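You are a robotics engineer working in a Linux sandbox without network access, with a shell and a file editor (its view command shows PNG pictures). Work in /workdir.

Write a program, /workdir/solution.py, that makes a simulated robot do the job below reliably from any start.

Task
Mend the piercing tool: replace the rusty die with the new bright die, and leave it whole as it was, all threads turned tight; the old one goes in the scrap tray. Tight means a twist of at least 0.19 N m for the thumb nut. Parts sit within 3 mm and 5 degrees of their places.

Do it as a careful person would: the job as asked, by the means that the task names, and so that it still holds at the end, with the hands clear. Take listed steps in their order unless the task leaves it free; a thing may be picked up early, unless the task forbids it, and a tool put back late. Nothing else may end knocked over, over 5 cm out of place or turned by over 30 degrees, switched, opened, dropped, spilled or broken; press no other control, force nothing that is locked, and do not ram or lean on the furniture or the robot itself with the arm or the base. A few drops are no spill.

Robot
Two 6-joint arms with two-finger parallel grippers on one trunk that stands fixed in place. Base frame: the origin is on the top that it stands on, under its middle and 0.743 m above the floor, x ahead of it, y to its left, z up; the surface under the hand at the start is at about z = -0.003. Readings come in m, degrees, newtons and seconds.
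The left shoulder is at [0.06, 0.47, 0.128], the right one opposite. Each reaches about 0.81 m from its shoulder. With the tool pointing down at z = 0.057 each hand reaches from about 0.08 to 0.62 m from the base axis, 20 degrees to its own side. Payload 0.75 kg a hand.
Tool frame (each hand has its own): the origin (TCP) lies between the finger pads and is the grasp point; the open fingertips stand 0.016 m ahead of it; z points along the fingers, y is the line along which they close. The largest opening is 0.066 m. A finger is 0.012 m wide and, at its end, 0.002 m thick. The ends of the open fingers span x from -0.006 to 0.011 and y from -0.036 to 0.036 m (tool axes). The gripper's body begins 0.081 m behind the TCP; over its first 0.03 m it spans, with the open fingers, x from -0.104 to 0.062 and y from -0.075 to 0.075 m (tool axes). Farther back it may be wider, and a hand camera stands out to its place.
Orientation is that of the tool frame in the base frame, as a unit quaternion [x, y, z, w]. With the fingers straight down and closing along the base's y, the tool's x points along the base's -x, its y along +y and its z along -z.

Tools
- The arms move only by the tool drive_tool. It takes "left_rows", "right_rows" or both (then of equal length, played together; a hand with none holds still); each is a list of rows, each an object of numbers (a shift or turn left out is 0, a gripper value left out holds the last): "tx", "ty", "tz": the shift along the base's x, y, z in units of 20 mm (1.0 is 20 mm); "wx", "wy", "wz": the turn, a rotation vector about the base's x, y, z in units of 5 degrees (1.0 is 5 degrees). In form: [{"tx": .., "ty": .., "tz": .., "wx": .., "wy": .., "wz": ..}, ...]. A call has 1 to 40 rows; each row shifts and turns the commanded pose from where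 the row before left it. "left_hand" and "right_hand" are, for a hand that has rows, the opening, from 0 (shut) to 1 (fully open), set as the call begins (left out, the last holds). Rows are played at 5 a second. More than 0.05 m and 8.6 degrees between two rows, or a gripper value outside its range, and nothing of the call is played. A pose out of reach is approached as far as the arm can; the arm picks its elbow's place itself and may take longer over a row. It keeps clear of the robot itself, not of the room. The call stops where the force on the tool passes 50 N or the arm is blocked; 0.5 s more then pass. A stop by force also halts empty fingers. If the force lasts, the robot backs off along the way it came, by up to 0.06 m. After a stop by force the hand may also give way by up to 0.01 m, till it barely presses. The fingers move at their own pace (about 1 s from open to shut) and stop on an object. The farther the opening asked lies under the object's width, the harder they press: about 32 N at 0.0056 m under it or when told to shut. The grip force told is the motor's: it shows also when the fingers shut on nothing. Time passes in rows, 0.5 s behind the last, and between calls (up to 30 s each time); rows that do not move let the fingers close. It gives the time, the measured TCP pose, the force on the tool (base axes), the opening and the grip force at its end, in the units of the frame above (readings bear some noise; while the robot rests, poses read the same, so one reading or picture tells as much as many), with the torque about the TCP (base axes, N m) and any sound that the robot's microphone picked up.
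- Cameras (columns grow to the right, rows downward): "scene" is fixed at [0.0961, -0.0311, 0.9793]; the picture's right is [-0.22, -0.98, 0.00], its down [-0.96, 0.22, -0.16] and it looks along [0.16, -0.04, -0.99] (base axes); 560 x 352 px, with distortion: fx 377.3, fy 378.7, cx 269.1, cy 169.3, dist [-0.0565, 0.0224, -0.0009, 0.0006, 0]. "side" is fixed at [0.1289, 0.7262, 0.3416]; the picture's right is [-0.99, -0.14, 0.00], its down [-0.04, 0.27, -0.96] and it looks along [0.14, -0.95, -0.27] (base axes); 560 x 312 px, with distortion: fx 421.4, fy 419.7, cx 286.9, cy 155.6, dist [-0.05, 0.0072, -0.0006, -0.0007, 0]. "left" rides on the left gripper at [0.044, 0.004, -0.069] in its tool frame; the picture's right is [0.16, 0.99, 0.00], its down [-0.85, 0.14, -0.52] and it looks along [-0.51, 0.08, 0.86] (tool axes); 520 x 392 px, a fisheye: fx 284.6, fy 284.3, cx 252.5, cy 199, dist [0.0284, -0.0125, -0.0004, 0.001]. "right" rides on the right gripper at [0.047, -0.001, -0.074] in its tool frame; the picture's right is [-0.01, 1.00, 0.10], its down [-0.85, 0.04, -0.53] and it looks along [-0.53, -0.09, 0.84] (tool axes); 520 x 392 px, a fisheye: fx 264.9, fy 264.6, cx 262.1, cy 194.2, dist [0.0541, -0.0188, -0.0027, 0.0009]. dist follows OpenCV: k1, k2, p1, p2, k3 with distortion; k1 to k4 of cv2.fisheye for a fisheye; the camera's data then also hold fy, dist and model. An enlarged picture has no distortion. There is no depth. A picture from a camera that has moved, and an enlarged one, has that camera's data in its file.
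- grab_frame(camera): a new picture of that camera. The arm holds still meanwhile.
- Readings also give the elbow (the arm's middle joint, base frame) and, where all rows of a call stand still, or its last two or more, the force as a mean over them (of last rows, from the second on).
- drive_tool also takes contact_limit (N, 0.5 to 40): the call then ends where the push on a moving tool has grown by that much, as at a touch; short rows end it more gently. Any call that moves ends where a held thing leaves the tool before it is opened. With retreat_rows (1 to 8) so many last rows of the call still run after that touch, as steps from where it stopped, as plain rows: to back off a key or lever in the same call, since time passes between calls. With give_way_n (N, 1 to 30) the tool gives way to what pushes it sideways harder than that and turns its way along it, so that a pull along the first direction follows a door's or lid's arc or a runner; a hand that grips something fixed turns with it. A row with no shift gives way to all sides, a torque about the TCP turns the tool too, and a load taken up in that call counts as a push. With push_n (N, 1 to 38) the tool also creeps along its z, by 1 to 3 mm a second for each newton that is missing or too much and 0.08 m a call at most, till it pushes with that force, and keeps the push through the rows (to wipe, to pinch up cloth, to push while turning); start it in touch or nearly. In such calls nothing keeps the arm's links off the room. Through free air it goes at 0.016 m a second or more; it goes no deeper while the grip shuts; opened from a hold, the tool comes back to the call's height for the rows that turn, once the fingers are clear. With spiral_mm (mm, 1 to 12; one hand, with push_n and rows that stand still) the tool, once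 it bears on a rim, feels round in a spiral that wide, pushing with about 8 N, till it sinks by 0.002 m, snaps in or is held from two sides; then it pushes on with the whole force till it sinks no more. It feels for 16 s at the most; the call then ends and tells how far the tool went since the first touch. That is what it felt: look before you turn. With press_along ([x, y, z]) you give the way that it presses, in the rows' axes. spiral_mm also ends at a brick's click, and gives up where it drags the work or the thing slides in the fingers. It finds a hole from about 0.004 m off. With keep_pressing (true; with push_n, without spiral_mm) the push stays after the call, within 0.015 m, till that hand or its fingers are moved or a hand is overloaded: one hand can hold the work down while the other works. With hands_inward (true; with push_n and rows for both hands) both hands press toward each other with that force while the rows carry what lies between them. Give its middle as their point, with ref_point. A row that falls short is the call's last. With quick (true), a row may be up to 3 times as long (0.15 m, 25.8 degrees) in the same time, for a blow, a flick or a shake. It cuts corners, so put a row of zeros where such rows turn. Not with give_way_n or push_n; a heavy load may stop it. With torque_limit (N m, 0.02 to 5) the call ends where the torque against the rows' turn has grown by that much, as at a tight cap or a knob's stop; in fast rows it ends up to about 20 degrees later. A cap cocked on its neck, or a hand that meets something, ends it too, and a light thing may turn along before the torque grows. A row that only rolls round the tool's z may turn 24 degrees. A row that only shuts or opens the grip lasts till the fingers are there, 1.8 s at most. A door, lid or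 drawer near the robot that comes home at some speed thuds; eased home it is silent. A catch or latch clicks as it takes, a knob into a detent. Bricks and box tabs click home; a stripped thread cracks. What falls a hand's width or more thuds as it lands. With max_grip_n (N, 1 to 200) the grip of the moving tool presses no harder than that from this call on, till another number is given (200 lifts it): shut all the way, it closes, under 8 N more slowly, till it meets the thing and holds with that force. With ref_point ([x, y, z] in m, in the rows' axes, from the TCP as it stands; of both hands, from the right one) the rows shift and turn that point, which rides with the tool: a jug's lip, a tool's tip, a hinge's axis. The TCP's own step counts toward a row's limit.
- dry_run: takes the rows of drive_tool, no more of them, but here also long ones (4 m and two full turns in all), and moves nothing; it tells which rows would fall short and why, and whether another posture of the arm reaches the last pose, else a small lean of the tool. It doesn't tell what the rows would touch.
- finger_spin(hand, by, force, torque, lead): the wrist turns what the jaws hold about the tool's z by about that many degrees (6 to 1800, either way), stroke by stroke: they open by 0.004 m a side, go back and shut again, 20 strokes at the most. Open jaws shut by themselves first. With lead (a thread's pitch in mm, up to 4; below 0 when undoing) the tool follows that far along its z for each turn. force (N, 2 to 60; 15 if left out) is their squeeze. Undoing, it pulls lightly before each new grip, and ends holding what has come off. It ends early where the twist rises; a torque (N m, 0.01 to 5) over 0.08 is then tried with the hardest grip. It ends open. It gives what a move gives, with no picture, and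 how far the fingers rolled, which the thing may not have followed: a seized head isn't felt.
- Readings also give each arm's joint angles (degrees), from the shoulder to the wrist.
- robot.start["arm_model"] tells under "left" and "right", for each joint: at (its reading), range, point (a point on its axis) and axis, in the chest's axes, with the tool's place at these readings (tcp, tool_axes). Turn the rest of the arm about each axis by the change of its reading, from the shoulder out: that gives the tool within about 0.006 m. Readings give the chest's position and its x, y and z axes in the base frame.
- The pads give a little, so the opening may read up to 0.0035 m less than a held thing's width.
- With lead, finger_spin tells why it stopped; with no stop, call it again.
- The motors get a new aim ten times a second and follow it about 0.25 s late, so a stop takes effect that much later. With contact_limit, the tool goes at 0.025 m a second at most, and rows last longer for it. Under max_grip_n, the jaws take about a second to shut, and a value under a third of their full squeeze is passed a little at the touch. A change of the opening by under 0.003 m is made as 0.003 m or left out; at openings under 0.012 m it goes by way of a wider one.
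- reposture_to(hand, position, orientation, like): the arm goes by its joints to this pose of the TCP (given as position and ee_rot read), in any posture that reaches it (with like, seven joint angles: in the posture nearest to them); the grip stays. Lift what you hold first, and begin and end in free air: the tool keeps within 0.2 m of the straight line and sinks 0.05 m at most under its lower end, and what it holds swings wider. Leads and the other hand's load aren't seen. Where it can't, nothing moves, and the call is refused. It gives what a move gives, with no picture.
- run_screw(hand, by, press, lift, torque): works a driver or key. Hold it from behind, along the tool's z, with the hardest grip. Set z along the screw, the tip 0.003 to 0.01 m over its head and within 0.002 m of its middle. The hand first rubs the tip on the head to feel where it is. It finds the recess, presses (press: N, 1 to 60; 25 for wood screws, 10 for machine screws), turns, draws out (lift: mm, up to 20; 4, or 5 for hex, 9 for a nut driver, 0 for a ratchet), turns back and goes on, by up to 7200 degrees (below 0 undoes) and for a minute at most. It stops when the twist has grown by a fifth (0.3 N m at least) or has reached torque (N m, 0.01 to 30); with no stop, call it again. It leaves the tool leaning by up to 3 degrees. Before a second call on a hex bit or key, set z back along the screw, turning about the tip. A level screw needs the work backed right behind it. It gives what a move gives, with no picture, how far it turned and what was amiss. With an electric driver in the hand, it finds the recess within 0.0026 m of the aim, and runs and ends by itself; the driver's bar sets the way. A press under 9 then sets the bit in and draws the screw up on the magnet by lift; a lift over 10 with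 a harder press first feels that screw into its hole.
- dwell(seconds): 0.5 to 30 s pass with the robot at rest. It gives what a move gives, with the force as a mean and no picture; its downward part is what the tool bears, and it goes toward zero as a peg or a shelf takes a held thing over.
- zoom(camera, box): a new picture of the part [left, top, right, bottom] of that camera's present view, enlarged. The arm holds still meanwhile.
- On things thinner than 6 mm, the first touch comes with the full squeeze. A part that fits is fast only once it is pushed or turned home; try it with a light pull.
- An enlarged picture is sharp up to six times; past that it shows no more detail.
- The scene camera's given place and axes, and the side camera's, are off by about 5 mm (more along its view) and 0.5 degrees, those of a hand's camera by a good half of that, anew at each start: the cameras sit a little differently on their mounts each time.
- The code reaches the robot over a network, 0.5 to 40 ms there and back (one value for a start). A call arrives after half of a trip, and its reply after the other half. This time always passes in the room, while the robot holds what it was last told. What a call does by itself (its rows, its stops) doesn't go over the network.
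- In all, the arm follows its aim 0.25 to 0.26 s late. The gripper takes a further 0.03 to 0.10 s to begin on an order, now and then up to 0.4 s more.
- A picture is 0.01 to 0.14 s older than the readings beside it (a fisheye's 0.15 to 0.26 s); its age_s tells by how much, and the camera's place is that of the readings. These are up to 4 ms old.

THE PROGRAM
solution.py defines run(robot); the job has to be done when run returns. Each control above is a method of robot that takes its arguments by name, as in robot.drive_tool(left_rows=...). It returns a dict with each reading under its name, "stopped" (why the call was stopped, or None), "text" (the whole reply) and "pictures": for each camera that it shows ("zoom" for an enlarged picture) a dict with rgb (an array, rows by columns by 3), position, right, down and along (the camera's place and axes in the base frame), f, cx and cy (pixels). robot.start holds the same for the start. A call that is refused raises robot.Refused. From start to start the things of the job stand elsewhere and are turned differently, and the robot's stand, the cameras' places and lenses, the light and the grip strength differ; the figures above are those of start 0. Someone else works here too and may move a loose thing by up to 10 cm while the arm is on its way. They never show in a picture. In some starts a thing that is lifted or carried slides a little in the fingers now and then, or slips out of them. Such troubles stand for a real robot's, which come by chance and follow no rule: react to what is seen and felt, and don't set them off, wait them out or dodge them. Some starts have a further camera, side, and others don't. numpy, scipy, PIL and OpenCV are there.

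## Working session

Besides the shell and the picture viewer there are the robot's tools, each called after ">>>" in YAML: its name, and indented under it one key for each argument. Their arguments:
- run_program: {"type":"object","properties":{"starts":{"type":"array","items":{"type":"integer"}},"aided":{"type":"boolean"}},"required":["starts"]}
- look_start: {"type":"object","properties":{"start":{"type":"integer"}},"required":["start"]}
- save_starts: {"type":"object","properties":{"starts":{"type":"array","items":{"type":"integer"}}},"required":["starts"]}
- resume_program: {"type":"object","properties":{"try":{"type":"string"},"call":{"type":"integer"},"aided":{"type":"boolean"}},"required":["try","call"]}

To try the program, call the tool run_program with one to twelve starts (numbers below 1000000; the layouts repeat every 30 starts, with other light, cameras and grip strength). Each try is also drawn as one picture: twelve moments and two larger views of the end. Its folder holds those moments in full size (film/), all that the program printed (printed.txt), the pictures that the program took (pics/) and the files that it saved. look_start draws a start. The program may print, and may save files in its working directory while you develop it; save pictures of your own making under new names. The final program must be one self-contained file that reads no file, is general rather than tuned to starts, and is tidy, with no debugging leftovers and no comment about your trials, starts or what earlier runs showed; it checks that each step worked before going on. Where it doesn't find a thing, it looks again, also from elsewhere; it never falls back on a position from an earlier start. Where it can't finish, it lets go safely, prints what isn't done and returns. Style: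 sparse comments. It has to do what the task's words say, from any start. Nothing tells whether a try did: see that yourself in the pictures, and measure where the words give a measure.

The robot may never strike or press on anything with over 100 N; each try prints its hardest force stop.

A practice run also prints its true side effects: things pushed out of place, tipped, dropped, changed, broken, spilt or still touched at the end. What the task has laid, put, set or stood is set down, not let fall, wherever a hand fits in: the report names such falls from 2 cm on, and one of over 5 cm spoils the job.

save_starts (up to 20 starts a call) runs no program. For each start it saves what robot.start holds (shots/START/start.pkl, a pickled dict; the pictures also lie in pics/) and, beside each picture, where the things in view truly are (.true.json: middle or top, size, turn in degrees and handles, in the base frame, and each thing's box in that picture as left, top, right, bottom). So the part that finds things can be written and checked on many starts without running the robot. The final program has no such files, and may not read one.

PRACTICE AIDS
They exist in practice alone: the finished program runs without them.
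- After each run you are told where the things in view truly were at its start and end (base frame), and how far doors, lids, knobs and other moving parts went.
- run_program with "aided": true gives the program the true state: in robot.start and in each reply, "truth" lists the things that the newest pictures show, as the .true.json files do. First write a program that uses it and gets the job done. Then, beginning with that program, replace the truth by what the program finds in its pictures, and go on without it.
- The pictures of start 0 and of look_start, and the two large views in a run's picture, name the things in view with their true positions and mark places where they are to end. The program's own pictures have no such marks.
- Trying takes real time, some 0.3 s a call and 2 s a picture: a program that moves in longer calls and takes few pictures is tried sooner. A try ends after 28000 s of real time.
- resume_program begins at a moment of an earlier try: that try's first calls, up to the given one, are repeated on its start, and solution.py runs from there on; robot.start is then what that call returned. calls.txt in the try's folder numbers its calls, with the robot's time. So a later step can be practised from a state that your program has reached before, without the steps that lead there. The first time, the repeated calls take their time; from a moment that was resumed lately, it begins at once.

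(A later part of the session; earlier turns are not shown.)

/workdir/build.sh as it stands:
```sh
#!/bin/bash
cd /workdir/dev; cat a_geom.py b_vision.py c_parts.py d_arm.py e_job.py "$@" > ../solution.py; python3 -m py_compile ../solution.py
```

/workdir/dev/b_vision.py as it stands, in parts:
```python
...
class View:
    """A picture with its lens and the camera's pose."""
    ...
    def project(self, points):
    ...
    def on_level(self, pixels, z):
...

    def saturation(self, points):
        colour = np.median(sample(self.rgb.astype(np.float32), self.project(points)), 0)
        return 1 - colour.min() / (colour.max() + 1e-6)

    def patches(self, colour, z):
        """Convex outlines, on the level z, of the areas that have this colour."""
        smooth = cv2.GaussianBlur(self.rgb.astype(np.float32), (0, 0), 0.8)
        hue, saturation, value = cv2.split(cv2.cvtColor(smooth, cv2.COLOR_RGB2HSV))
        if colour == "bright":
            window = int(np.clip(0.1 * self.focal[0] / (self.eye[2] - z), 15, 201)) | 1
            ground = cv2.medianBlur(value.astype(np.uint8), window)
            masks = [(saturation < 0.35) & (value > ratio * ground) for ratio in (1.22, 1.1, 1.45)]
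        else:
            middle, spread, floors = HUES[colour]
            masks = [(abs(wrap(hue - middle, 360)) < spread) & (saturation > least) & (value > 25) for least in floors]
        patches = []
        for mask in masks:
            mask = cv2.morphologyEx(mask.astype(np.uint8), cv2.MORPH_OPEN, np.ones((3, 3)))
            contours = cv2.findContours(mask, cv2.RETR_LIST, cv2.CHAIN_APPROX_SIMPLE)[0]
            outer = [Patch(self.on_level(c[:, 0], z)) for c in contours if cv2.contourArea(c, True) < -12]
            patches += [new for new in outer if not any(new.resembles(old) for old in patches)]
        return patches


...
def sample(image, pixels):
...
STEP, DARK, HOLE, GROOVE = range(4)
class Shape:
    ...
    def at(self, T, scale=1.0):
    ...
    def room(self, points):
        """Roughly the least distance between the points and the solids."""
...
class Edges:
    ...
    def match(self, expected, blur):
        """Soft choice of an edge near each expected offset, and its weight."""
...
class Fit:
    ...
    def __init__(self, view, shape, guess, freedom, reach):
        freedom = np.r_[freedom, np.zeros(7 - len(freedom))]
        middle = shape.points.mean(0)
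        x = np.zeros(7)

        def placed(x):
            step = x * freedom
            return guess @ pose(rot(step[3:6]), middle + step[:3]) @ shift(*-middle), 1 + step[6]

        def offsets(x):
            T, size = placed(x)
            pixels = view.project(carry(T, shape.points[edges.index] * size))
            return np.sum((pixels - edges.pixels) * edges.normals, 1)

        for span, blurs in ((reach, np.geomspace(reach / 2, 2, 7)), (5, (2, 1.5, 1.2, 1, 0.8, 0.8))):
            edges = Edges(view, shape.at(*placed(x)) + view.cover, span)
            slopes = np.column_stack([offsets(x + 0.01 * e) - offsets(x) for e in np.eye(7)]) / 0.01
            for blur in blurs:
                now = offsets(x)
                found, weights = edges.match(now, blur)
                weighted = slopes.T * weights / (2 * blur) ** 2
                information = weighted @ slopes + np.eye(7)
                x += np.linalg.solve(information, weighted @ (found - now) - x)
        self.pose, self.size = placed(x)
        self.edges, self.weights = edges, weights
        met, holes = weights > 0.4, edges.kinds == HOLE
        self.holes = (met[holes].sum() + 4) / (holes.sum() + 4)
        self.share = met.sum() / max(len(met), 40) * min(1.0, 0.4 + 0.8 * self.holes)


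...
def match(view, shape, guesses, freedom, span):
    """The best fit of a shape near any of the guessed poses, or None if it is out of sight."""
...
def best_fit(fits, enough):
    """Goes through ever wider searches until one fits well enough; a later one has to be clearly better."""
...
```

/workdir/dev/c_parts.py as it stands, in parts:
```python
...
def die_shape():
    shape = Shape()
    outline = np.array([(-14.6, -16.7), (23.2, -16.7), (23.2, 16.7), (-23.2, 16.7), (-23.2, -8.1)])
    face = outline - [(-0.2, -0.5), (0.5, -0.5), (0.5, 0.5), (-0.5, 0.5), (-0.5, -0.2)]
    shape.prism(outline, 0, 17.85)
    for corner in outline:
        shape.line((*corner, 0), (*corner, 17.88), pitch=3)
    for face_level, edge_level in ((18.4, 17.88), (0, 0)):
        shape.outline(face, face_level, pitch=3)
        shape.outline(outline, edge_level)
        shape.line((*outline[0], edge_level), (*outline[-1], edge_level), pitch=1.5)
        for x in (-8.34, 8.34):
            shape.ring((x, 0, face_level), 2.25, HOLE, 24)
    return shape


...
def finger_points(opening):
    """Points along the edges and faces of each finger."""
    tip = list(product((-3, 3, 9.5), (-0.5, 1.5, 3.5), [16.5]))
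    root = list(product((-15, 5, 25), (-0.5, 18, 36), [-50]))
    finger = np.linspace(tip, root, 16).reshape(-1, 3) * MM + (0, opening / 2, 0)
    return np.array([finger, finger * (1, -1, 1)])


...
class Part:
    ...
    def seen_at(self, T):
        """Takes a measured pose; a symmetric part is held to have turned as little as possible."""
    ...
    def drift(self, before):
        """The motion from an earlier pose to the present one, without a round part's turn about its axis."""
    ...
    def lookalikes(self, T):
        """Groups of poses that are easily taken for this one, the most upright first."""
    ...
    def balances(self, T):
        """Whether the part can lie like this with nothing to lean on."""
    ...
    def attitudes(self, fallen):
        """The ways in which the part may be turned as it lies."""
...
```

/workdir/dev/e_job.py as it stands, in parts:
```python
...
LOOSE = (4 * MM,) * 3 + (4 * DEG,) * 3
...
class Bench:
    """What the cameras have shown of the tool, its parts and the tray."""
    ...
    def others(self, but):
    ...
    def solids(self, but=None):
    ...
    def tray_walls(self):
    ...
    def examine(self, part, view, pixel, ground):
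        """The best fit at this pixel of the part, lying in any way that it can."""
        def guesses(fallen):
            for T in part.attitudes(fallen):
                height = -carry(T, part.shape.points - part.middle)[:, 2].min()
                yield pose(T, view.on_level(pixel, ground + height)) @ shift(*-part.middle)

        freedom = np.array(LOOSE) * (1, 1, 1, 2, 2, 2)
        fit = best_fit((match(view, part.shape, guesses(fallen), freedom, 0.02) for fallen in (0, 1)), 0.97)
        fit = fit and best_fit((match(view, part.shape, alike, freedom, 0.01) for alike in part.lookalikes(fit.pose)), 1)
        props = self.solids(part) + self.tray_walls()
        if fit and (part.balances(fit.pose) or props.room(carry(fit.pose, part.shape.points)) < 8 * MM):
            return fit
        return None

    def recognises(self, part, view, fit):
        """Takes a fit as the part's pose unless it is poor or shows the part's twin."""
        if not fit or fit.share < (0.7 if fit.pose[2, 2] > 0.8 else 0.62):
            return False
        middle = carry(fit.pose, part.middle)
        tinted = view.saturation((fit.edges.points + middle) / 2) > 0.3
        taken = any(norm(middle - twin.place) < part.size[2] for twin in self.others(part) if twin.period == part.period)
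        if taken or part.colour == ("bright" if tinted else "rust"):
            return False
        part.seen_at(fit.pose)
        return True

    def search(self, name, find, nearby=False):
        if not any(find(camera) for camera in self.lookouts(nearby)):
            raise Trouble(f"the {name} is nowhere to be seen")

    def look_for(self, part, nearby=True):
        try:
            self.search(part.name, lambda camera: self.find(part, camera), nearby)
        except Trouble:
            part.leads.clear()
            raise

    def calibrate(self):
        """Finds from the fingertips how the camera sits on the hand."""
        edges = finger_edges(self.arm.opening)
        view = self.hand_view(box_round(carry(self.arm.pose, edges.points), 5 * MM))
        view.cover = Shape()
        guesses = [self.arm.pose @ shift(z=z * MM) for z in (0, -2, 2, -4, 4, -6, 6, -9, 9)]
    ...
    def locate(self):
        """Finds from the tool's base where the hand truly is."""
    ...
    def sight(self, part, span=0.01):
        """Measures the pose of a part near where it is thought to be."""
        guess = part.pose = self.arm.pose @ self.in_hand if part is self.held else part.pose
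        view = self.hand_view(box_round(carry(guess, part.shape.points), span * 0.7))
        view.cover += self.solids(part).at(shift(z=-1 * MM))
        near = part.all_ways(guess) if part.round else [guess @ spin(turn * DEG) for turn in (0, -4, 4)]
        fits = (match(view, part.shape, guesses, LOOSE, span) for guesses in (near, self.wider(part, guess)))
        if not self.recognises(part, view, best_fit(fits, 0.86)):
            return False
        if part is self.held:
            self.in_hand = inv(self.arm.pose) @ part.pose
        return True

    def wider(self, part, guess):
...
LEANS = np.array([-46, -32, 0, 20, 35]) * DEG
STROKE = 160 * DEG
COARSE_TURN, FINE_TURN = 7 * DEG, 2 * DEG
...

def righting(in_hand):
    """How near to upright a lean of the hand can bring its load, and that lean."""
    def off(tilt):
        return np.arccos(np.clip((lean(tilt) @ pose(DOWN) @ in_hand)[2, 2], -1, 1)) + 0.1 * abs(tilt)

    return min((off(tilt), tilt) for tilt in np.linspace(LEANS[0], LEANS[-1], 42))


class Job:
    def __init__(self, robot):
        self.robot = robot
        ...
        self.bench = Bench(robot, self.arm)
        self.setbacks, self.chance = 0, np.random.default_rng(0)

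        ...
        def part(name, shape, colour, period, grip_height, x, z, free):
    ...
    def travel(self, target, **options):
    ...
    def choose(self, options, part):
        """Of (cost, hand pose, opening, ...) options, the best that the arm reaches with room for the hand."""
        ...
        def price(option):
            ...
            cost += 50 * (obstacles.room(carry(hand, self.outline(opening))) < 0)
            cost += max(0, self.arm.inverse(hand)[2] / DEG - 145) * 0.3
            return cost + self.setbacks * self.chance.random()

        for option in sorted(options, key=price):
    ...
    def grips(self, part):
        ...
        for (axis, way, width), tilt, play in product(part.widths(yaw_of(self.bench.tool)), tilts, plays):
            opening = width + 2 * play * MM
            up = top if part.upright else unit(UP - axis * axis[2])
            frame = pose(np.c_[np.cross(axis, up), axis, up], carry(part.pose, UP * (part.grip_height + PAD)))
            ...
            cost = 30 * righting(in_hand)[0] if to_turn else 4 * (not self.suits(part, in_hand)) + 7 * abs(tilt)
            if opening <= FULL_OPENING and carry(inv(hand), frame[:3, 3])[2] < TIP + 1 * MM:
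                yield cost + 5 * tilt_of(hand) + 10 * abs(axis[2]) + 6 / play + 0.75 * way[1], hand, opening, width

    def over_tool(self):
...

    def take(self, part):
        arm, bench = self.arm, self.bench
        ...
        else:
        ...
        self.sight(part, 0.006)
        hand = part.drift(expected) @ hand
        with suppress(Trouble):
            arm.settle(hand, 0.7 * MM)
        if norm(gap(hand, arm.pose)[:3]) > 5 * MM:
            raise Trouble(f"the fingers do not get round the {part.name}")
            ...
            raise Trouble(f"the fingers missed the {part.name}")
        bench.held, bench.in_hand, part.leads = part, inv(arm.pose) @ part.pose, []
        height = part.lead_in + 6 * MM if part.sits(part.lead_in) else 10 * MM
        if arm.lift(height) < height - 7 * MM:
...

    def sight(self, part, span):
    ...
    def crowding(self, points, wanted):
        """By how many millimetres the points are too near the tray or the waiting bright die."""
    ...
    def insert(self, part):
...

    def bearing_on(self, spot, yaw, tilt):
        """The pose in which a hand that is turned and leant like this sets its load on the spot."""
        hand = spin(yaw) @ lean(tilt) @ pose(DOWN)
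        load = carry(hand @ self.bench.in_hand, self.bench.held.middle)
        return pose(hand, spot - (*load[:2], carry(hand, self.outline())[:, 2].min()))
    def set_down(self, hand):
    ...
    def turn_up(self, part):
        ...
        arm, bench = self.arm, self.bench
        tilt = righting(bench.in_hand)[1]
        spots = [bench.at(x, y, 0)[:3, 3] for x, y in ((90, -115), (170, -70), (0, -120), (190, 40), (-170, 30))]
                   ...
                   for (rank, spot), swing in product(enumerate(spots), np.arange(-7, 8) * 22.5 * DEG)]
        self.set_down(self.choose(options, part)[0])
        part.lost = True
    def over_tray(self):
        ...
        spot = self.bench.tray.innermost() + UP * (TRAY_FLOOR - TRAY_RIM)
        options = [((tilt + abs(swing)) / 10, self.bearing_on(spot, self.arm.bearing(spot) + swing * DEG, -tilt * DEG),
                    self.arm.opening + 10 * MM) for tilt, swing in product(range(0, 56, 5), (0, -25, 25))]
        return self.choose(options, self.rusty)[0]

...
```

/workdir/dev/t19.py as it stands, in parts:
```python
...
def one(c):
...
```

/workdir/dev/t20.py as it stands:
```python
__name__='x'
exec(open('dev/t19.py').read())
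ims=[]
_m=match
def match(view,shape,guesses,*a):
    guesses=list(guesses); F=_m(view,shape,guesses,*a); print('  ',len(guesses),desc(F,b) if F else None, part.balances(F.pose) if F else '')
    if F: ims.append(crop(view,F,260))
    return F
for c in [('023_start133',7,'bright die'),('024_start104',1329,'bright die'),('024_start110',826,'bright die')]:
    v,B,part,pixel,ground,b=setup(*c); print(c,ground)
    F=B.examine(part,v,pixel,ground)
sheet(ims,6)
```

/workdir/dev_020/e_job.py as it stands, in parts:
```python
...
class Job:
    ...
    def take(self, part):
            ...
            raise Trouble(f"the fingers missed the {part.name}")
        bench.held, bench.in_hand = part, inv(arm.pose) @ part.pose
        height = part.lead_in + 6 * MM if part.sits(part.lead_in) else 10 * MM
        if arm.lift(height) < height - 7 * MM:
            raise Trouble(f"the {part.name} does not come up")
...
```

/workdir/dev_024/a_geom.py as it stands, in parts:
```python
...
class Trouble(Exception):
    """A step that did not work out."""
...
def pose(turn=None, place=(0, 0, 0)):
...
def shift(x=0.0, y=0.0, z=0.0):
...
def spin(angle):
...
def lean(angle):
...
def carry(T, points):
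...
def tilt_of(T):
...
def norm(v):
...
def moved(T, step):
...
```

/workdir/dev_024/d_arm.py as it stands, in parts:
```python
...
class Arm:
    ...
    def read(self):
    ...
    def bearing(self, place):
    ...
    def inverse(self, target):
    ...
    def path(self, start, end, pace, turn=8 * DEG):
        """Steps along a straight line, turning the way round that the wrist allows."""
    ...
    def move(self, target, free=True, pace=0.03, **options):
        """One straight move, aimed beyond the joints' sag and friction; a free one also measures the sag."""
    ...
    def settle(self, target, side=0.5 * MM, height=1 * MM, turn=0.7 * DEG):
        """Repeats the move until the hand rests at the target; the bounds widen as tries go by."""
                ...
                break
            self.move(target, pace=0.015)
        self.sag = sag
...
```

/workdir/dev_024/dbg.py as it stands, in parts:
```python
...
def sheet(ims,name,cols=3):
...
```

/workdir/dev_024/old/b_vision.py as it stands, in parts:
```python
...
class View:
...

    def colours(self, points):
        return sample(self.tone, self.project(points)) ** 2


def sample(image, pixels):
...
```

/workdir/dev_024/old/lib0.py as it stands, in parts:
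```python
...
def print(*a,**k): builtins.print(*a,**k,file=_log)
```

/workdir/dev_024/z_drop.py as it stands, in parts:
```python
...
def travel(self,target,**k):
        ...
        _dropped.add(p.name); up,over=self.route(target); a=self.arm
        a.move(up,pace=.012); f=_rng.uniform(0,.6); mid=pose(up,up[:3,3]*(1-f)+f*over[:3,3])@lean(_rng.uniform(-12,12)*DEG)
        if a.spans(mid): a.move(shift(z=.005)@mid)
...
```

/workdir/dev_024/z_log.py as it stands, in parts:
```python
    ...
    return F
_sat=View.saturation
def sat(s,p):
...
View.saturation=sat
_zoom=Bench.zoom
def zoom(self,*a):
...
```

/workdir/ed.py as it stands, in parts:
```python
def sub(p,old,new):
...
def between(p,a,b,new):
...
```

View /workdir/m1.png

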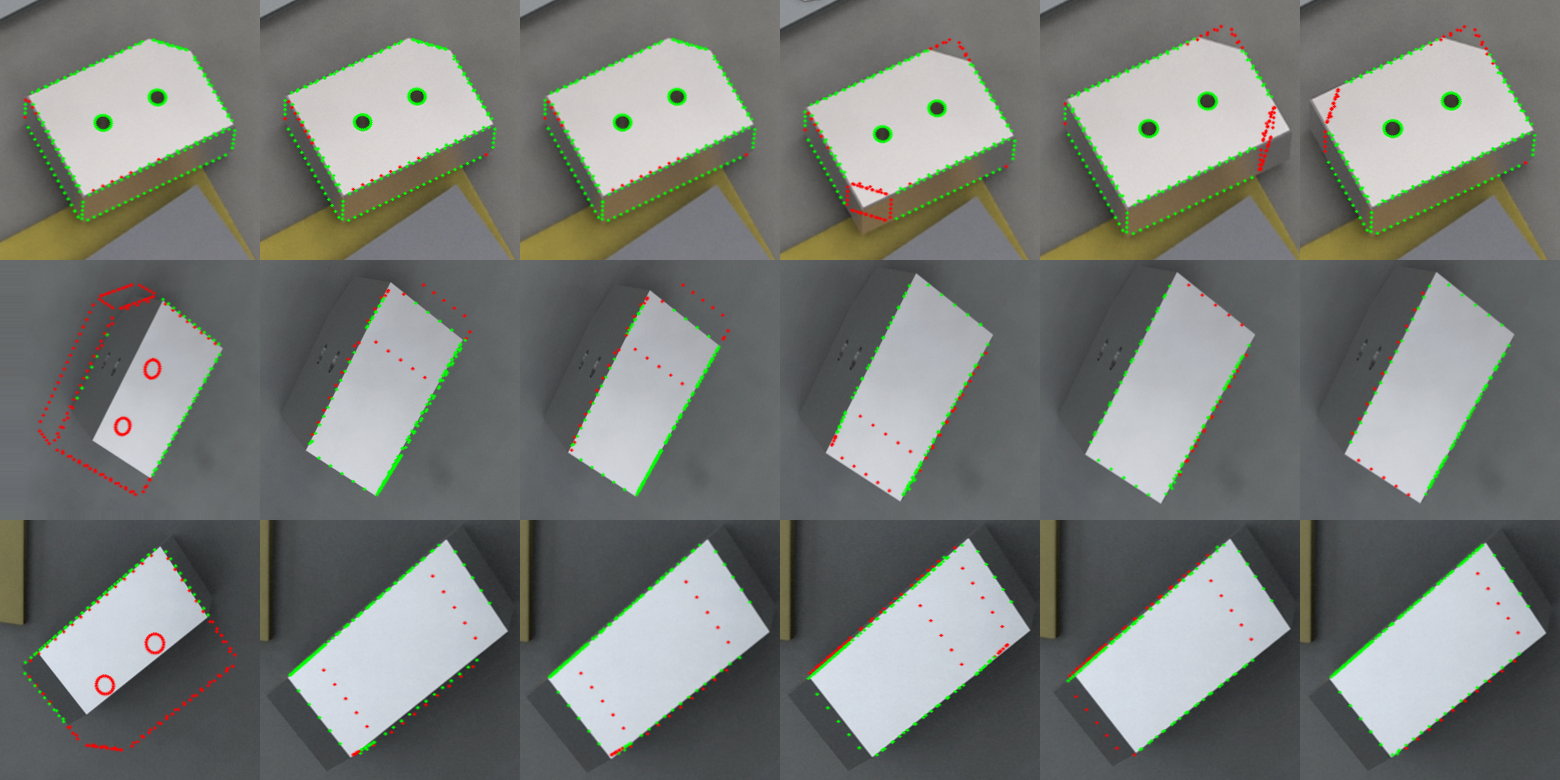

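```bash
cd /workdir && cat > /tmp/e2.py <<'EOF'
import sys; sys.path.insert(0,'/workdir')
from ed import *
sub('c_parts.py',"((18.4, 17.88), (0, 0))","((18.4, 17.88), (-0.5, 0))")
between('e_job.py','        def guesses(fallen):','    def search(self, name','''        props = self.solids(part) + self.tray_walls()

        def lies(T):
            return tilt_of(T) < 25 * DEG or part.balances(T) or props.room(carry(T, part.shape.points[::7])) < 8 * MM

        def guesses(fallen):
            for T in part.attitudes(fallen):
                height = -carry(T, part.shape.points - part.middle)[:, 2].min()
                yield pose(T, view.on_level(pixel, ground + height)) @ shift(*-part.middle)

        freedom = np.array(LOOSE) * (1, 1, 1, 2, 2, 2)
        fit = best_fit((match(view, part.shape, filter(lies, guesses(fallen)), freedom, 0.02) for fallen in (0, 1)), 0.97)
        fit = fit and best_fit((match(view, part.shape, alike, freedom, 0.01) for alike in part.lookalikes(fit.pose)), 1)
        return fit if fit and lies(fit.pose) else None

    def recognises(self, part, view, fit):
        """Takes a fit as the part's pose unless it is poor, has the wrong colour or shows the part's twin."""
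        if not fit or fit.share < (0.62 if part.round and fit.pose[2, 2] < 0.8 else 0.7):
            return False
        middle = carry(fit.pose, part.middle)
        inside, around = (view.colours(middle + reach * (fit.edges.points - middle)) for reach in (0.5, 1.4))
        colour = np.median(inside, 0)
        if part.colour == ("bright" if colour.min() < 0.7 * colour.max() else "rust"):
            return False
        if part.colour == "bright" and part.lost and tilt_of(fit.pose) > 25 * DEG:
            if np.percentile(inside, 75) < 1.3 * np.median(around):
                return False
        if any(norm(middle - twin.place) < part.size[2] for twin in self.others(part) if twin.period == part.period):
            return False
        part.seen_at(fit.pose)
        return True

''')
between('b_vision.py','    def saturation(self','    def patches','''    def colours(self, points):
        return sample(self.rgb.astype(np.float32), self.project(points))

''')
sub('b_vision.py','''        self.holes = (met[holes].sum() + 4) / (holes.sum() + 4)
        self.share = met.sum() / max(len(met), 40) * min(1.0, 0.4 + 0.8 * self.holes)
''','''        holes_met = (met[holes].sum() + 4) / (holes.sum() + 4)
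        self.share = met.sum() / max(len(met), 40) * min(1.0, 0.4 + 0.8 * holes_met)
''')
between('z_log.py','_sat=View.saturation','_zoom=Bench.zoom','''Fit.holes=property(lambda s:((s.weights>.4)[s.edges.kinds==HOLE].sum()+4)/((s.edges.kinds==HOLE).sum()+4))
''')
sub('e_job.py','''        fits = (match(view, part.shape, guesses, LOOSE, span) for guesses in (near, self.wider(part, guess)))
''','''        searches = [near, self.wider(part, guess)] + ([] if part.upright else part.lookalikes(guess))
        fits = (match(view, part.shape, guesses, LOOSE, span) for guesses in searches)
''')
between('e_job.py','def righting','class Job','''def righting(in_hand):
    """How near to upright a swing of the hand can bring its load, and that swing."""
    misses = [np.arccos(np.clip(swing[2, :3] @ DOWN @ in_hand[:3, 2], -1, 1)) + 0.1 * tilt_of(swing) for swing in SWINGS]
    return min(misses), SWINGS[np.argmin(misses)]


''')
sub('e_job.py','''STROKE = 160''','''SWINGS = [*map(lean, np.linspace(LEANS[0], LEANS[-1], 42)), *(pose(rot((roll * DEG, 0, 0))) for roll in (-38, 38))]
STROKE = 160''')
sub('e_job.py','''    def bearing_on(self, spot, yaw, tilt):
        """The pose in which a hand that is turned and leant like this sets its load on the spot."""
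        hand = spin(yaw) @ lean(tilt) @ pose(DOWN)
''','''    def bearing_on(self, spot, turn, swing):
        """The pose in which a hand that is turned and swung like this sets its load on the spot."""
        hand = spin(self.arm.bearing(spot) + turn) @ swing @ pose(DOWN)
''')
between('e_job.py','        tilt = righting(bench.in_hand)[1]','        self.set_down(self.choose(options, part)[0])','''        swing = righting(bench.in_hand)[1]
        spots = [bench.at(x, y, 0)[:3, 3] for x, y in ((90, -115), (170, -70), (0, -120), (190, 40), (-170, 30))]
        spots.sort(key=lambda spot: spot[0] < arm.shoulder[0])
        options = [(rank + self.crowding(spot[None], 70 * MM) + abs(np.cos(2 * turn)),
                    self.bearing_on(spot, turn, swing), arm.opening + 10 * MM)
                   for (rank, spot), turn in product(enumerate(spots), np.arange(-7, 8) * 22.5 * DEG)]
''')
between('e_job.py','        options = [((tilt + abs(swing)) / 10','        return self.choose(options, self.rusty)[0]','''        options = [((tilt + abs(turn)) / 10, self.bearing_on(spot, turn * DEG, lean(-tilt * DEG)),
                    self.arm.opening + 10 * MM) for tilt, turn in product(range(0, 56, 5), (0, -25, 25))]
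''')
sub('e_job.py',"        self.setbacks, self.chance = 0, np.random.default_rng(0)","        self.setbacks = 0")
sub('e_job.py','''            cost += max(0, self.arm.inverse(hand)[2] / DEG - 145) * 0.3
            return cost + self.setbacks * self.chance.random()
''','''            cost += 8 * sum(norm(gap(hand, failed)[3:]) < 10 * DEG for failed in part.tried)
            return cost + max(0, self.arm.inverse(hand)[2] / DEG - 145) * 0.3
''')
sub('e_job.py',"            opening = width + 2 * play * MM\n","            opening = min(width + 2 * play * MM, FULL_OPENING)\n")
sub('e_job.py',"            if opening <= FULL_OPENING and carry","            if opening > width + 5 * MM and carry")
sub('e_job.py','''        hand = part.drift(expected) @ hand
        with suppress(Trouble):
''','''        hand = part.drift(expected) @ hand
        part.tried.append(hand)
        with suppress(Trouble):
''')
sub('e_job.py',"        bench.held, bench.in_hand, part.leads = part, inv(arm.pose) @ part.pose, []\n","        bench.held, bench.in_hand = part, inv(arm.pose) @ part.pose\n        part.leads, part.tried = [], []\n")
sub('c_parts.py',"product((-15, 5, 25)","product((-21, 5, 25)")
EOF
python3 /tmp/e2.py && python3 - <<'EOF'
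import numpy as np,glob
d=[];a=[]
for f in glob.glob('/workdir/runs/023*/moves.txt'):
    M=np.loadtxt(f)
    for p,q in zip(M,M[1:]):
        if q[1]==1 and q[0]-p[0]<6: d.append(np.linalg.norm(q[38:41]-p[38:41])); a.append(np.linalg.norm(q[38:41]))
print(len(d),np.percentile(d,[50,90,99,100]),np.percentile(a,[50,90,99,100]))
EOF
```

```text
2188 [ 3.75898923  7.42488949 12.88878636 22.12261287] [ 2.90860791  5.55841484  8.3556586  12.11156472]
```

```bash
cd /workdir && cat > /tmp/e3.py <<'EOF'
import sys; sys.path.insert(0,'/workdir')
from ed import *
between('e_job.py','    def take(self, part):','        part.tried.append(hand)','''    def follow(self, part, hand, span):
        """The hand's pose, corrected for where the part is seen now; None if the grip has to be planned anew."""
        expected = part.pose
        self.sight(part, span)
        step = gap(part.drift(expected) @ hand, hand)
        if norm(step * (1, 1, 1, 0.03, 0.03, 0.03)) > 7 * MM:
            return None
        return moved(hand, step if part.upright else step * (1, 1, 1, 0, 0, 1))

    def approach(self, part):
        """Brings the open fingers close before the part; tells the pose and the width of the grip."""
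        for _ in range(4):
            hand, opening, width = self.choose(self.grips(part), part)
            self.travel(hand, opening=opening)
            if self.over_tool():
                self.bench.locate()
            hand = self.follow(part, hand, 0.02)
            if hand is None:
                continue
            clear = carry(inv(hand) @ part.pose, part.shape.points)[:, 2].min() - TIP - 8 * MM
            self.arm.settle(hand @ shift(z=clear), 1.5 * MM, 2 * MM, 1.5 * DEG)
            hand = self.follow(part, hand, 0.006)
            if hand is not None:
                return hand, width
        raise Trouble(f"the {part.name} does not keep its place")

    def take(self, part):
        arm, bench = self.arm, self.bench
        if part.lost or (self.setbacks and part.leads):
            bench.look_for(part)
        hand, width = self.approach(part)
''')
sub('d_arm.py',"self.move(target, pace=0.015)","self.move(target, pace=0.015, contact_limit=25)")
sub('z_drop.py',"_rng.uniform(-12,12)*DEG","_rng.uniform(-6,6)*DEG")
EOF
python3 /tmp/e3.py && sed -i "s/^for c in .*/for c in [('024_start104',1329,'bright die'),('024_start110',826,'bright die'),('024_start107',548,'bright die'),('024_start108',831,'bright die'),('024_start108',788,'bright die'),('024_start110',800,'bright die'),('024_start110',875,'bright die'),('024_start110',928,'bright die'),('024_start104',1307,'bright die'),('023_start133',7,'bright die'),('023_start129',7,'bright die'),('022_start107',832,'bright die')]:/" dev/t20.py && cat > dev/t21.py <<'EOF'
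__name__='x'
exec(open('dev/t19.py').read())
R=[one(c) for c in [('024_start104',1329,'bright die'),('024_start110',826,'bright die'),('024_start107',548,'bright die'),('024_start108',831,'bright die'),('024_start108',788,'bright die'),('024_start110',800,'bright die'),('024_start110',875,'bright die'),('024_start110',928,'bright die'),('024_start104',1307,'bright die'),('023_start133',7,'bright die'),('023_start129',7,'bright die'),('022_start107',832,'bright die')]]
sheet([r[1] for r in R],6)
EOF
python3 dev/t21.py
```

```text
(no output)
```

View /workdir/m1.png

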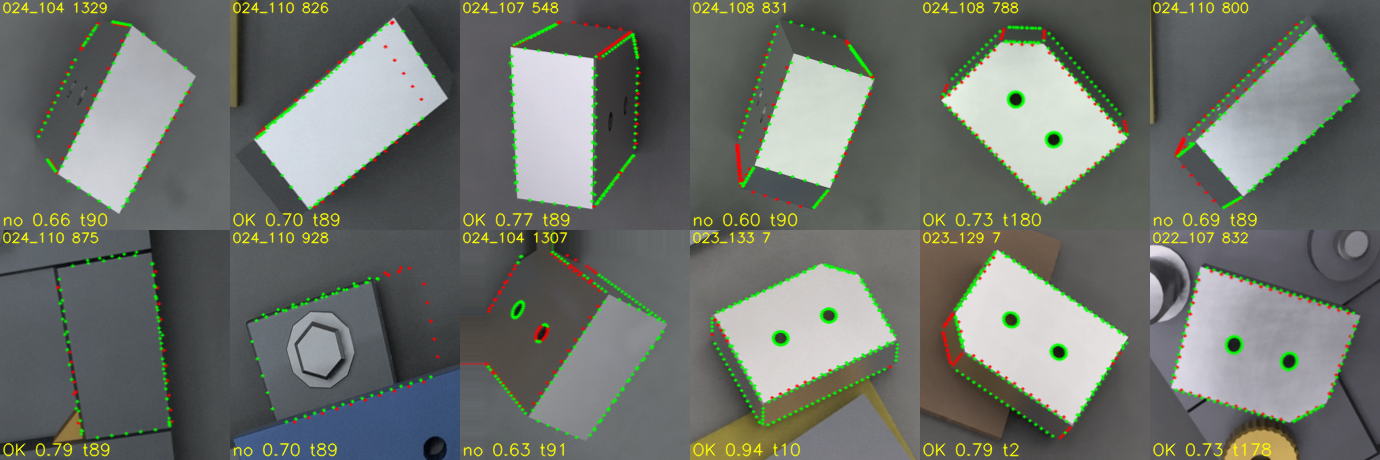

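```bash
cd /workdir && python3 - <<'EOF'
import sys; sys.path.insert(0,'/workdir')
from ed import *
sub('e_job.py',"(0.62 if part.round and fit.pose[2, 2] < 0.8 else 0.7)","(0.7 if fit.pose[2, 2] > 0.8 else 0.6)")
EOF
./build.sh z_log.py && wc -l solution.py
```

```text
1626 solution.py
```

>>> run_program:
  starts: [151,152,155,156,157,158,161,162,164,166,172,173]

```text
start 151: the program ran to its end; ended at 696 s after 687 calls; force stops 0; side effects: none; picture: runs/026_start151/film.png
truly, at the start (base frame, m): bright die middle [0.079, -0.162, 0.01], turned 88.0 degrees; stripper plate middle [0.228, -0.171, 0.045], turned -95.0 degrees; thumb nut middle [0.232, -0.129, 0.06], turned 67.0 degrees; thumb nut middle [0.224, -0.213, 0.06], turned -45.0 degrees; rusty die middle [0.228, -0.171, 0.029], turned -95.0 degrees; scrap tray top [0.145, 0.055, 0.004], turned -89.0 degrees; tool leaflet middle [0.545, -0.219, 0.143], turned -98.0 degrees; die bench bin middle [0.618, 0.376, 0.029], turned -116.0 degrees
truly, at the end (base frame, m): bright die middle [0.228, -0.171, 0.029], turned -95.0 degrees; stripper plate middle [0.228, -0.171, 0.045], turned -95.0 degrees; thumb nut middle [0.232, -0.129, 0.059], turned 21.0 degrees; thumb nut middle [0.224, -0.213, 0.059], turned -59.0 degrees; rusty die middle [0.146, 0.041, 0.014], turned -100.0 degrees; scrap tray top [0.145, 0.055, 0.004], turned -89.0 degrees; tool leaflet middle [0.545, -0.219, 0.143], turned -98.0 degrees
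Done: the bright die is fitted, both nuts are tight and the rusty die is in the scrap tray.

start 152: the program ran to its end; ended at 738 s after 718 calls; force stops 0; side effects: none; picture: runs/026_start152/film.png
truly, at the start (base frame, m): bright die middle [0.164, -0.032, 0.007], turned -46.0 degrees; stripper plate middle [0.233, -0.061, 0.039], turned -96.0 degrees; thumb nut middle [0.238, -0.021, 0.053], turned -96.0 degrees; thumb nut middle [0.229, -0.101, 0.053], turned 107.0 degrees; rusty die middle [0.233, -0.061, 0.024], turned -96.0 degrees; scrap tray top [0.129, 0.149, 0.001], turned -95.0 degrees; tool leaflet middle [0.522, -0.206, 0.128], turned -115.0 degrees; scrap tray middle [0.129, 0.149, 0.012], turned -95.0 degrees
truly, at the end (base frame, m): bright die middle [0.233, -0.061, 0.024], turned -96.0 degrees; stripper plate middle [0.233, -0.061, 0.039], turned -96.0 degrees; thumb nut middle [0.238, -0.021, 0.053], turned 109.0 degrees; thumb nut middle [0.229, -0.101, 0.053], turned -18.0 degrees; rusty die middle [0.127, 0.143, 0.01], turned -95.0 degrees; scrap tray top [0.129, 0.149, 0.001], turned -95.0 degrees; tool leaflet middle [0.522, -0.206, 0.128], turned -115.0 degrees; scrap tray middle [0.129, 0.149, 0.012], turned -95.0 degrees
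Done: the bright die is fitted, both nuts are tight and the rusty die is in the scrap tray.

start 155: the program ran to its end; ended at 672 s after 652 calls; force stops 0; side effects: none; picture: runs/026_start155/film.png
truly, at the start (base frame, m): bright die middle [0.204, -0.331, 0.003], turned 104.0 degrees; stripper plate middle [0.287, -0.143, 0.037], turned -86.0 degrees; thumb nut middle [0.284, -0.101, 0.053], turned -38.0 degrees; thumb nut middle [0.29, -0.185, 0.053], turned 113.0 degrees; rusty die middle [0.287, -0.143, 0.022], turned -86.0 degrees; scrap tray top [0.26, 0.074, -0.003], turned -81.0 degrees; die bench bin middle [0.563, 0.451, 0.022], turned -74.0 degrees; tool leaflet middle [0.556, -0.178, 0.133], turned -69.0 degrees
truly, at the end (base frame, m): bright die middle [0.287, -0.143, 0.022], turned -86.0 degrees; stripper plate middle [0.287, -0.143, 0.037], turned -86.0 degrees; thumb nut middle [0.284, -0.101, 0.051], turned 31.0 degrees; thumb nut middle [0.29, -0.185, 0.051], turned 179.0 degrees; rusty die middle [0.264, 0.054, 0.007], turned -110.0 degrees; scrap tray top [0.26, 0.074, -0.003], turned -81.0 degrees; die bench bin middle [0.563, 0.451, 0.022], turned -74.0 degrees; tool leaflet middle [0.556, -0.178, 0.133], turned -69.0 degrees
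Done: the bright die is fitted, both nuts are tight and the rusty die is in the scrap tray.

start 156: the program ran to its end; ended at 720 s after 724 calls; force stops 0; side effects: none; picture: runs/026_start156/film.png
truly, at the start (base frame, m): bright die middle [0.254, -0.463, 0.001], turned -16.0 degrees; stripper plate middle [0.306, -0.149, 0.034], turned -87.0 degrees; thumb nut middle [0.304, -0.109, 0.05], turned 131.0 degrees; thumb nut middle [0.308, -0.189, 0.05], turned 160.0 degrees; rusty die middle [0.306, -0.149, 0.019], turned -87.0 degrees; scrap tray top [0.286, 0.109, -0.004], turned -117.0 degrees; die bench bin middle [0.601, 0.475, 0.02], turned -89.0 degrees; scrap tray middle [0.286, 0.109, 0.007], turned -117.0 degrees; tool leaflet middle [0.55, -0.177, 0.125], turned -75.0 degrees
truly, at the end (base frame, m): bright die middle [0.306, -0.149, 0.019], turned -87.0 degrees; stripper plate middle [0.306, -0.148, 0.034], turned -87.0 degrees; thumb nut middle [0.304, -0.109, 0.048], turned 38.0 degrees; thumb nut middle [0.308, -0.189, 0.048], turned 53.0 degrees; rusty die middle [0.28, 0.101, 0.005], turned -113.0 degrees; scrap tray top [0.287, 0.111, -0.004], turned -117.0 degrees; die bench bin middle [0.601, 0.475, 0.02], turned -89.0 degrees; scrap tray middle [0.287, 0.111, 0.007], turned -117.0 degrees
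Done: the bright die is fitted, both nuts are tight and the rusty die is in the scrap tray.

start 157: the program ran to its end; ended at 667 s after 638 calls; force stops 0; side effects: none; picture: runs/026_start157/film.png
truly, at the start (base frame, m): bright die middle [0.207, -0.262, 0.002], turned 86.0 degrees; stripper plate middle [0.339, -0.168, 0.036], turned -85.0 degrees; thumb nut middle [0.336, -0.126, 0.05], turned -85.0 degrees; thumb nut middle [0.342, -0.21, 0.05], turned -85.0 degrees; rusty die middle [0.339, -0.168, 0.02], turned -85.0 degrees; scrap tray top [0.339, 0.073, -0.004], turned -43.0 degrees; scrap tray middle [0.339, 0.073, 0.008], turned -43.0 degrees; tool leaflet middle [0.605, -0.105, 0.128], turned -86.0 degrees
truly, at the end (base frame, m): bright die middle [0.339, -0.168, 0.02], turned -85.0 degrees; stripper plate middle [0.339, -0.168, 0.036], turned -85.0 degrees; thumb nut middle [0.336, -0.126, 0.05], turned -72.0 degrees; thumb nut middle [0.342, -0.21, 0.05], turned -80.0 degrees; rusty die middle [0.337, 0.068, 0.006], turned -119.0 degrees; scrap tray top [0.339, 0.073, -0.004], turned -43.0 degrees
Done: the bright die is fitted, both nuts are tight and the rusty die is in the scrap tray.

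start 158: the program ran to its end; ended at 745 s after 732 calls; force stops 0; side effects: none; picture: runs/026_start158/film.png
truly, at the start (base frame, m): bright die middle [0.134, -0.076, 0.003], turned 42.0 degrees; stripper plate middle [0.289, -0.121, 0.036], turned -86.0 degrees; thumb nut middle [0.286, -0.081, 0.05], turned 111.0 degrees; thumb nut middle [0.292, -0.162, 0.05], turned -86.0 degrees; rusty die middle [0.289, -0.121, 0.021], turned -86.0 degrees; scrap tray top [0.223, 0.127, -0.002], turned -83.0 degrees; scrap tray middle [0.223, 0.127, 0.008], turned -83.0 degrees; tool leaflet middle [0.592, -0.071, 0.125], turned -85.0 degrees
truly, at the end (base frame, m): bright die middle [0.289, -0.121, 0.021], turned -86.0 degrees; stripper plate middle [0.289, -0.121, 0.036], turned -86.0 degrees; thumb nut middle [0.286, -0.081, 0.05], turned -138.0 degrees; thumb nut middle [0.292, -0.162, 0.05], turned -1.0 degrees; rusty die middle [0.222, 0.123, 0.007], turned -109.0 degrees; scrap tray top [0.223, 0.128, -0.002], turned -83.0 degrees; scrap tray middle [0.223, 0.128, 0.008], turned -83.0 degrees; die bench bin middle [0.61, 0.437, 0.025], turned -110.0 degrees
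Done: the bright die is fitted, both nuts are tight and the rusty die is in the scrap tray.

start 161: the program ran to its end; ended at 689 s after 685 calls; force stops 0; side effects: none; picture: runs/026_start161/film.png
truly, at the start (base frame, m): bright die middle [0.196, -0.283, 0.009], turned 62.0 degrees; stripper plate middle [0.211, -0.077, 0.039], turned -84.0 degrees; thumb nut middle [0.206, -0.036, 0.054], turned -113.0 degrees; thumb nut middle [0.215, -0.118, 0.054], turned -59.0 degrees; rusty die middle [0.211, -0.077, 0.023], turned -84.0 degrees; scrap tray top [0.109, 0.144, 0.0], turned -86.0 degrees; tool leaflet middle [0.474, -0.097, 0.13], turned -96.0 degrees; scrap tray middle [0.109, 0.144, 0.011], turned -86.0 degrees
truly, at the end (base frame, m): bright die middle [0.211, -0.077, 0.023], turned -84.0 degrees; stripper plate middle [0.211, -0.077, 0.039], turned -84.0 degrees; thumb nut middle [0.206, -0.036, 0.053], turned 8.0 degrees; thumb nut middle [0.215, -0.118, 0.053], turned 65.0 degrees; rusty die middle [0.11, 0.152, 0.009], turned -95.0 degrees; scrap tray top [0.109, 0.144, 0.0], turned -86.0 degrees; die bench bin middle [0.462, 0.556, 0.026], turned -109.0 degrees; scrap tray middle [0.109, 0.144, 0.011], turned -86.0 degrees
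Done: the bright die is fitted, both nuts are tight and the rusty die is in the scrap tray.

start 162: the program ran to its end; ended at 754 s after 751 calls; force stops 0; side effects: none; picture: runs/026_start162/film.png
truly, at the start (base frame, m): bright die middle [0.014, -0.187, 0.007], turned -64.0 degrees; stripper plate middle [0.217, -0.074, 0.041], turned -88.0 degrees; thumb nut middle [0.215, -0.032, 0.057], turned -173.0 degrees; thumb nut middle [0.218, -0.116, 0.055], turned -88.0 degrees; rusty die middle [0.217, -0.074, 0.025], turned -88.0 degrees; scrap tray top [0.215, 0.169, 0.001], turned -67.0 degrees; scrap tray middle [0.215, 0.169, 0.011], turned -67.0 degrees; tool leaflet middle [0.57, -0.145, 0.134], turned -87.0 degrees
truly, at the end (base frame, m): bright die middle [0.217, -0.074, 0.025], turned -88.0 degrees; stripper plate middle [0.217, -0.074, 0.041], turned -88.0 degrees; thumb nut middle [0.215, -0.032, 0.055], turned 146.0 degrees; thumb nut middle [0.218, -0.116, 0.055], turned 166.0 degrees; rusty die middle [0.213, 0.161, 0.01], turned -106.0 degrees; scrap tray top [0.215, 0.169, 0.001], turned -67.0 degrees; scrap tray middle [0.215, 0.169, 0.011], turned -67.0 degrees; die bench bin middle [0.535, 0.525, 0.026], turned -26.0 degrees
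Done: the bright die is fitted, both nuts are tight and the rusty die is in the scrap tray.

start 164: the program ran to its end; ended at 609 s after 602 calls; force stops 0; side effects: none; picture: runs/026_start164/film.png
truly, at the start (base frame, m): bright die middle [0.289, -0.366, 0.005], turned -132.0 degrees; stripper plate middle [0.303, -0.169, 0.035], turned -84.0 degrees; thumb nut middle [0.299, -0.127, 0.05], turned 12.0 degrees; thumb nut middle [0.308, -0.21, 0.05], turned 32.0 degrees; rusty die middle [0.303, -0.169, 0.02], turned -84.0 degrees; scrap tray top [0.181, 0.078, -0.005], turned -107.0 degrees; die bench bin middle [0.569, 0.458, 0.024], turned -90.0 degrees; tool leaflet middle [0.535, -0.085, 0.116], turned -77.0 degrees
truly, at the end (base frame, m): bright die middle [0.303, -0.169, 0.02], turned -84.0 degrees; stripper plate middle [0.304, -0.168, 0.035], turned -84.0 degrees; thumb nut middle [0.299, -0.127, 0.049], turned 63.0 degrees; thumb nut middle [0.308, -0.21, 0.049], turned 78.0 degrees; rusty die middle [0.175, 0.062, 0.005], turned -101.0 degrees; scrap tray top [0.181, 0.078, -0.005], turned -107.0 degrees; die bench bin middle [0.569, 0.458, 0.024], turned -90.0 degrees
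Done: the bright die is fitted, both nuts are tight and the rusty die is in the scrap tray.

start 166: the program ran to its end; ended at 758 s after 740 calls; force stops 0; side effects: none; picture: runs/026_start166/film.png
truly, at the start (base frame, m): bright die middle [0.136, -0.305, 0.0], turned -55.0 degrees; stripper plate middle [0.226, -0.173, 0.034], turned -93.0 degrees; thumb nut middle [0.229, -0.132, 0.048], turned 104.0 degrees; thumb nut middle [0.224, -0.214, 0.049], turned -70.0 degrees; rusty die middle [0.226, -0.173, 0.018], turned -93.0 degrees; scrap tray top [0.219, 0.051, -0.005], turned -104.0 degrees; tool leaflet middle [0.445, -0.107, 0.133], turned -85.0 degrees; die bench bin middle [0.605, 0.402, 0.019], turned -48.0 degrees
truly, at the end (base frame, m): bright die middle [0.227, -0.173, 0.018], turned -93.0 degrees; stripper plate middle [0.227, -0.173, 0.033], turned -93.0 degrees; thumb nut middle [0.229, -0.132, 0.047], turned -11.0 degrees; thumb nut middle [0.224, -0.214, 0.047], turned 165.0 degrees; rusty die middle [0.213, 0.029, 0.005], turned -105.0 degrees; scrap tray top [0.219, 0.051, -0.005], turned -104.0 degrees; tool leaflet middle [0.445, -0.107, 0.133], turned -85.0 degrees; die bench bin middle [0.605, 0.402, 0.019], turned -48.0 degrees
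Done: the bright die is fitted, both nuts are tight and the rusty die is in the scrap tray.

start 172: the program ran to its end; ended at 782 s after 743 calls; force stops 0; side effects: none; picture: runs/026_start172/film.png
truly, at the start (base frame, m): bright die middle [0.454, -0.1, 0.005], turned -65.0 degrees; stripper plate middle [0.299, -0.165, 0.04], turned -89.0 degrees; thumb nut middle [0.298, -0.123, 0.055], turned -159.0 degrees; thumb nut middle [0.299, -0.208, 0.055], turned 22.0 degrees; rusty die middle [0.299, -0.165, 0.024], turned -89.0 degrees; scrap tray top [0.241, 0.021, -0.001], turned -110.0 degrees; scrap tray middle [0.241, 0.021, 0.011], turned -110.0 degrees; tool leaflet middle [0.643, -0.247, 0.12], turned -85.0 degrees
truly, at the end (base frame, m): bright die middle [0.299, -0.165, 0.024], turned -89.0 degrees; stripper plate middle [0.299, -0.165, 0.04], turned -90.0 degrees; thumb nut middle [0.298, -0.123, 0.054], turned -44.0 degrees; thumb nut middle [0.299, -0.208, 0.054], turned 92.0 degrees; rusty die middle [0.234, 0.001, 0.009], turned -109.0 degrees; scrap tray top [0.241, 0.021, -0.001], turned -110.0 degrees
Done: the bright die is fitted, both nuts are tight and the rusty die is in the scrap tray.

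start 173: the program ran to its end; ended at 782 s after 745 calls; force stops 0; side effects: none; picture: runs/026_start173/film.png
truly, at the start (base frame, m): bright die middle [0.184, -0.355, 0.007], turned 8.0 degrees; stripper plate middle [0.318, -0.205, 0.041], turned -92.0 degrees; thumb nut middle [0.319, -0.164, 0.055], turned 162.0 degrees; thumb nut middle [0.316, -0.246, 0.056], turned 99.0 degrees; rusty die middle [0.318, -0.205, 0.025], turned -92.0 degrees; scrap tray top [0.233, 0.045, 0.002], turned -103.0 degrees; die bench bin middle [0.678, 0.329, 0.029], turned -72.0 degrees
truly, at the end (base frame, m): bright die middle [0.317, -0.205, 0.025], turned -92.0 degrees; stripper plate middle [0.318, -0.204, 0.041], turned -92.0 degrees; thumb nut middle [0.319, -0.164, 0.054], turned -158.0 degrees; thumb nut middle [0.316, -0.246, 0.054], turned 157.0 degrees; rusty die middle [0.229, 0.029, 0.011], turned -110.0 degrees; scrap tray top [0.233, 0.045, 0.002], turned -103.0 degrees
Done: the bright die is fitted, both nuts are tight and the rusty die is in the scrap tray.
```

```bash
cd /workdir && cp -r dev dev_026 && python3 rep.py 026; grep -h END runs/026*/log.txt
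```

```text
== 026_start151 work_in ['5', 'F21', '12'] weak ['7:0.80', '7:0.77', '7:0.77', '269:0.76', '375:0.78'] F [30.8]
   tw [[0.06, 0.31, 0.4, 0.45], [0.31, 0.4, 0.43, 0.47]] maxsettle 11
== 026_start152 work_in ['6', '21'] weak ['7:0.86', '7:0.76', '7:0.73', '7:0.77', '13:0.22', '249:0.79', '249:0.79', '289:0.76', '289:0.76', '294:0.73', '294:0.73'] F []
   tw [[0.09, 0.37, 0.35, 0.42], [0.33, 0.34, 0.43, 0.47]] maxsettle 14
== 026_start155 work_in ['5', '17'] weak ['7:0.80', '7:0.65', '7:0.75', '7:0.68'] F []
   tw [[0.29, 0.38, 0.43, 0.55], [0.29, 0.35, 0.38, 0.47]] maxsettle 16
== 026_start156 work_in ['5', '20'] weak ['7:0.76', '7:0.67', '7:0.75', '7:0.68', '7:0.63', '7:0.67'] F []
   tw [[0.28, 0.34, 0.4, 0.44], [0.31, 0.35, 0.41, 0.45]] maxsettle 10
   SLIDE 341 stripper plate True [ 0.2 -0.   3.4 -2.   0.2]
== 026_start157 work_in ['5', 'F27', '14'] weak ['13:0.48', '226:0.80', '266:0.78', '266:0.78', '270:0.80'] F []
   tw [[0.1, 0.34, 0.43, 0.48], [0.34, 0.36, 0.41, 0.49]] maxsettle 9
== 026_start158 work_in ['7', '18'] weak ['7:0.83', '7:0.78', '7:0.77'] F []
   tw [[0.36, 0.23, 0.35, 0.52], [0.36, 0.25, 0.36, 0.43]] maxsettle 11
== 026_start161 work_in ['6', 'F20', '18'] weak ['7:0.81', '7:0.74', '7:0.76', '7:0.78', '71:0.79'] F []
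   tw [[0.1, 0.17, 0.39, 0.46], [0.38, 0.43, 0.44, 0.48]] maxsettle 13
== 026_start162 work_in ['7', '13'] weak ['7:0.78', '7:0.77', '7:0.74', '7:0.76'] F []
   tw [[0.24, 0.16, 0.41, 0.49], [0.28, 0.34, 0.39, 0.47]] maxsettle 13
== 026_start164 work_in ['7', '22'] weak ['7:0.72', '7:0.71', '7:0.67', '7:0.71'] F []
   tw [[0.08, 0.16, 0.44, 0.49], [0.29, 0.34, 0.39, 0.46]] maxsettle 5
== 026_start166 work_in ['5', 'F21', '20'] weak ['7:0.79', '7:0.72', '7:0.78', '7:0.71', '7:0.65', '7:0.69', '273:0.75', '273:0.75', '277:0.80', '332:0.49', '332:0.84', '355:0.80'] F [28.9]
   tw [[0.25, 0.32, 0.38, 0.43], [0.33, 0.38, 0.42, 0.47]] maxsettle 11
   323 350 !! TROUBLE in insert stripper plate : a move ended early (stopped in row 4 (right hand): the held thing left the tool; the commanded pose is now the measured one) | hand [-67.4 -22.1 92.4] yaw 89.2 tilt
   SLIDE 177 right thumb nut [ 0.4  0.1  1.1 -2.  -0.2]
== 026_start172 work_in ['6', 'F22', '20'] weak ['7:0.72', '7:0.78', '7:0.71', '7:0.70', '7:0.67'] F []
   tw [[0.12, 0.34, 0.44, 0.51], [0.23, 0.32, 0.39, 0.44]] maxsettle 9
== 026_start173 work_in ['22', '31'] weak ['7:0.71', '7:0.77', '302:0.78', '302:0.71', '302:0.72', '302:0.70'] F []
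   tw [[0.39, 0.41, 0.43, 0.47], [0.35, 0.44, 0.45, 0.52]] maxsettle 17
   293 319 !! TROUBLE in insert bright die : a move ended early (stopped in row 5 (right hand): the held thing left the tool; the commanded pose is now the measured one) | hand [ 150.7 -126.2 77.5] yaw -79.5 tilt 
   SLIDE 332 bright die True [ 1.9  0.1  4.2 -3.6 -0.2]
 687   696  END real 766.6363575458527 cpu 24.234831821
 718   738  END real 810.7236597537994 cpu 37.024427098
 652   672  END real 737.4977097511292 cpu 22.744505748
 724   720  END real 805.8364510536194 cpu 27.612160477
 638   667  END real 725.892653465271 cpu 23.495791213
 732   745  END real 838.0103499889374 cpu 23.710551839
 685   689  END real 765.8556261062622 cpu 23.553015038
 751   754  END real 822.6743361949921 cpu 27.363152705
 602   609  END real 677.9487071037292 cpu 22.054052049
 740   758  END real 866.531200170517 cpu 30.438168051
 743   782  END real 859.3618924617767 cpu 25.550536432
 745   782  END real 853.573029756546 cpu 24.14947966
```

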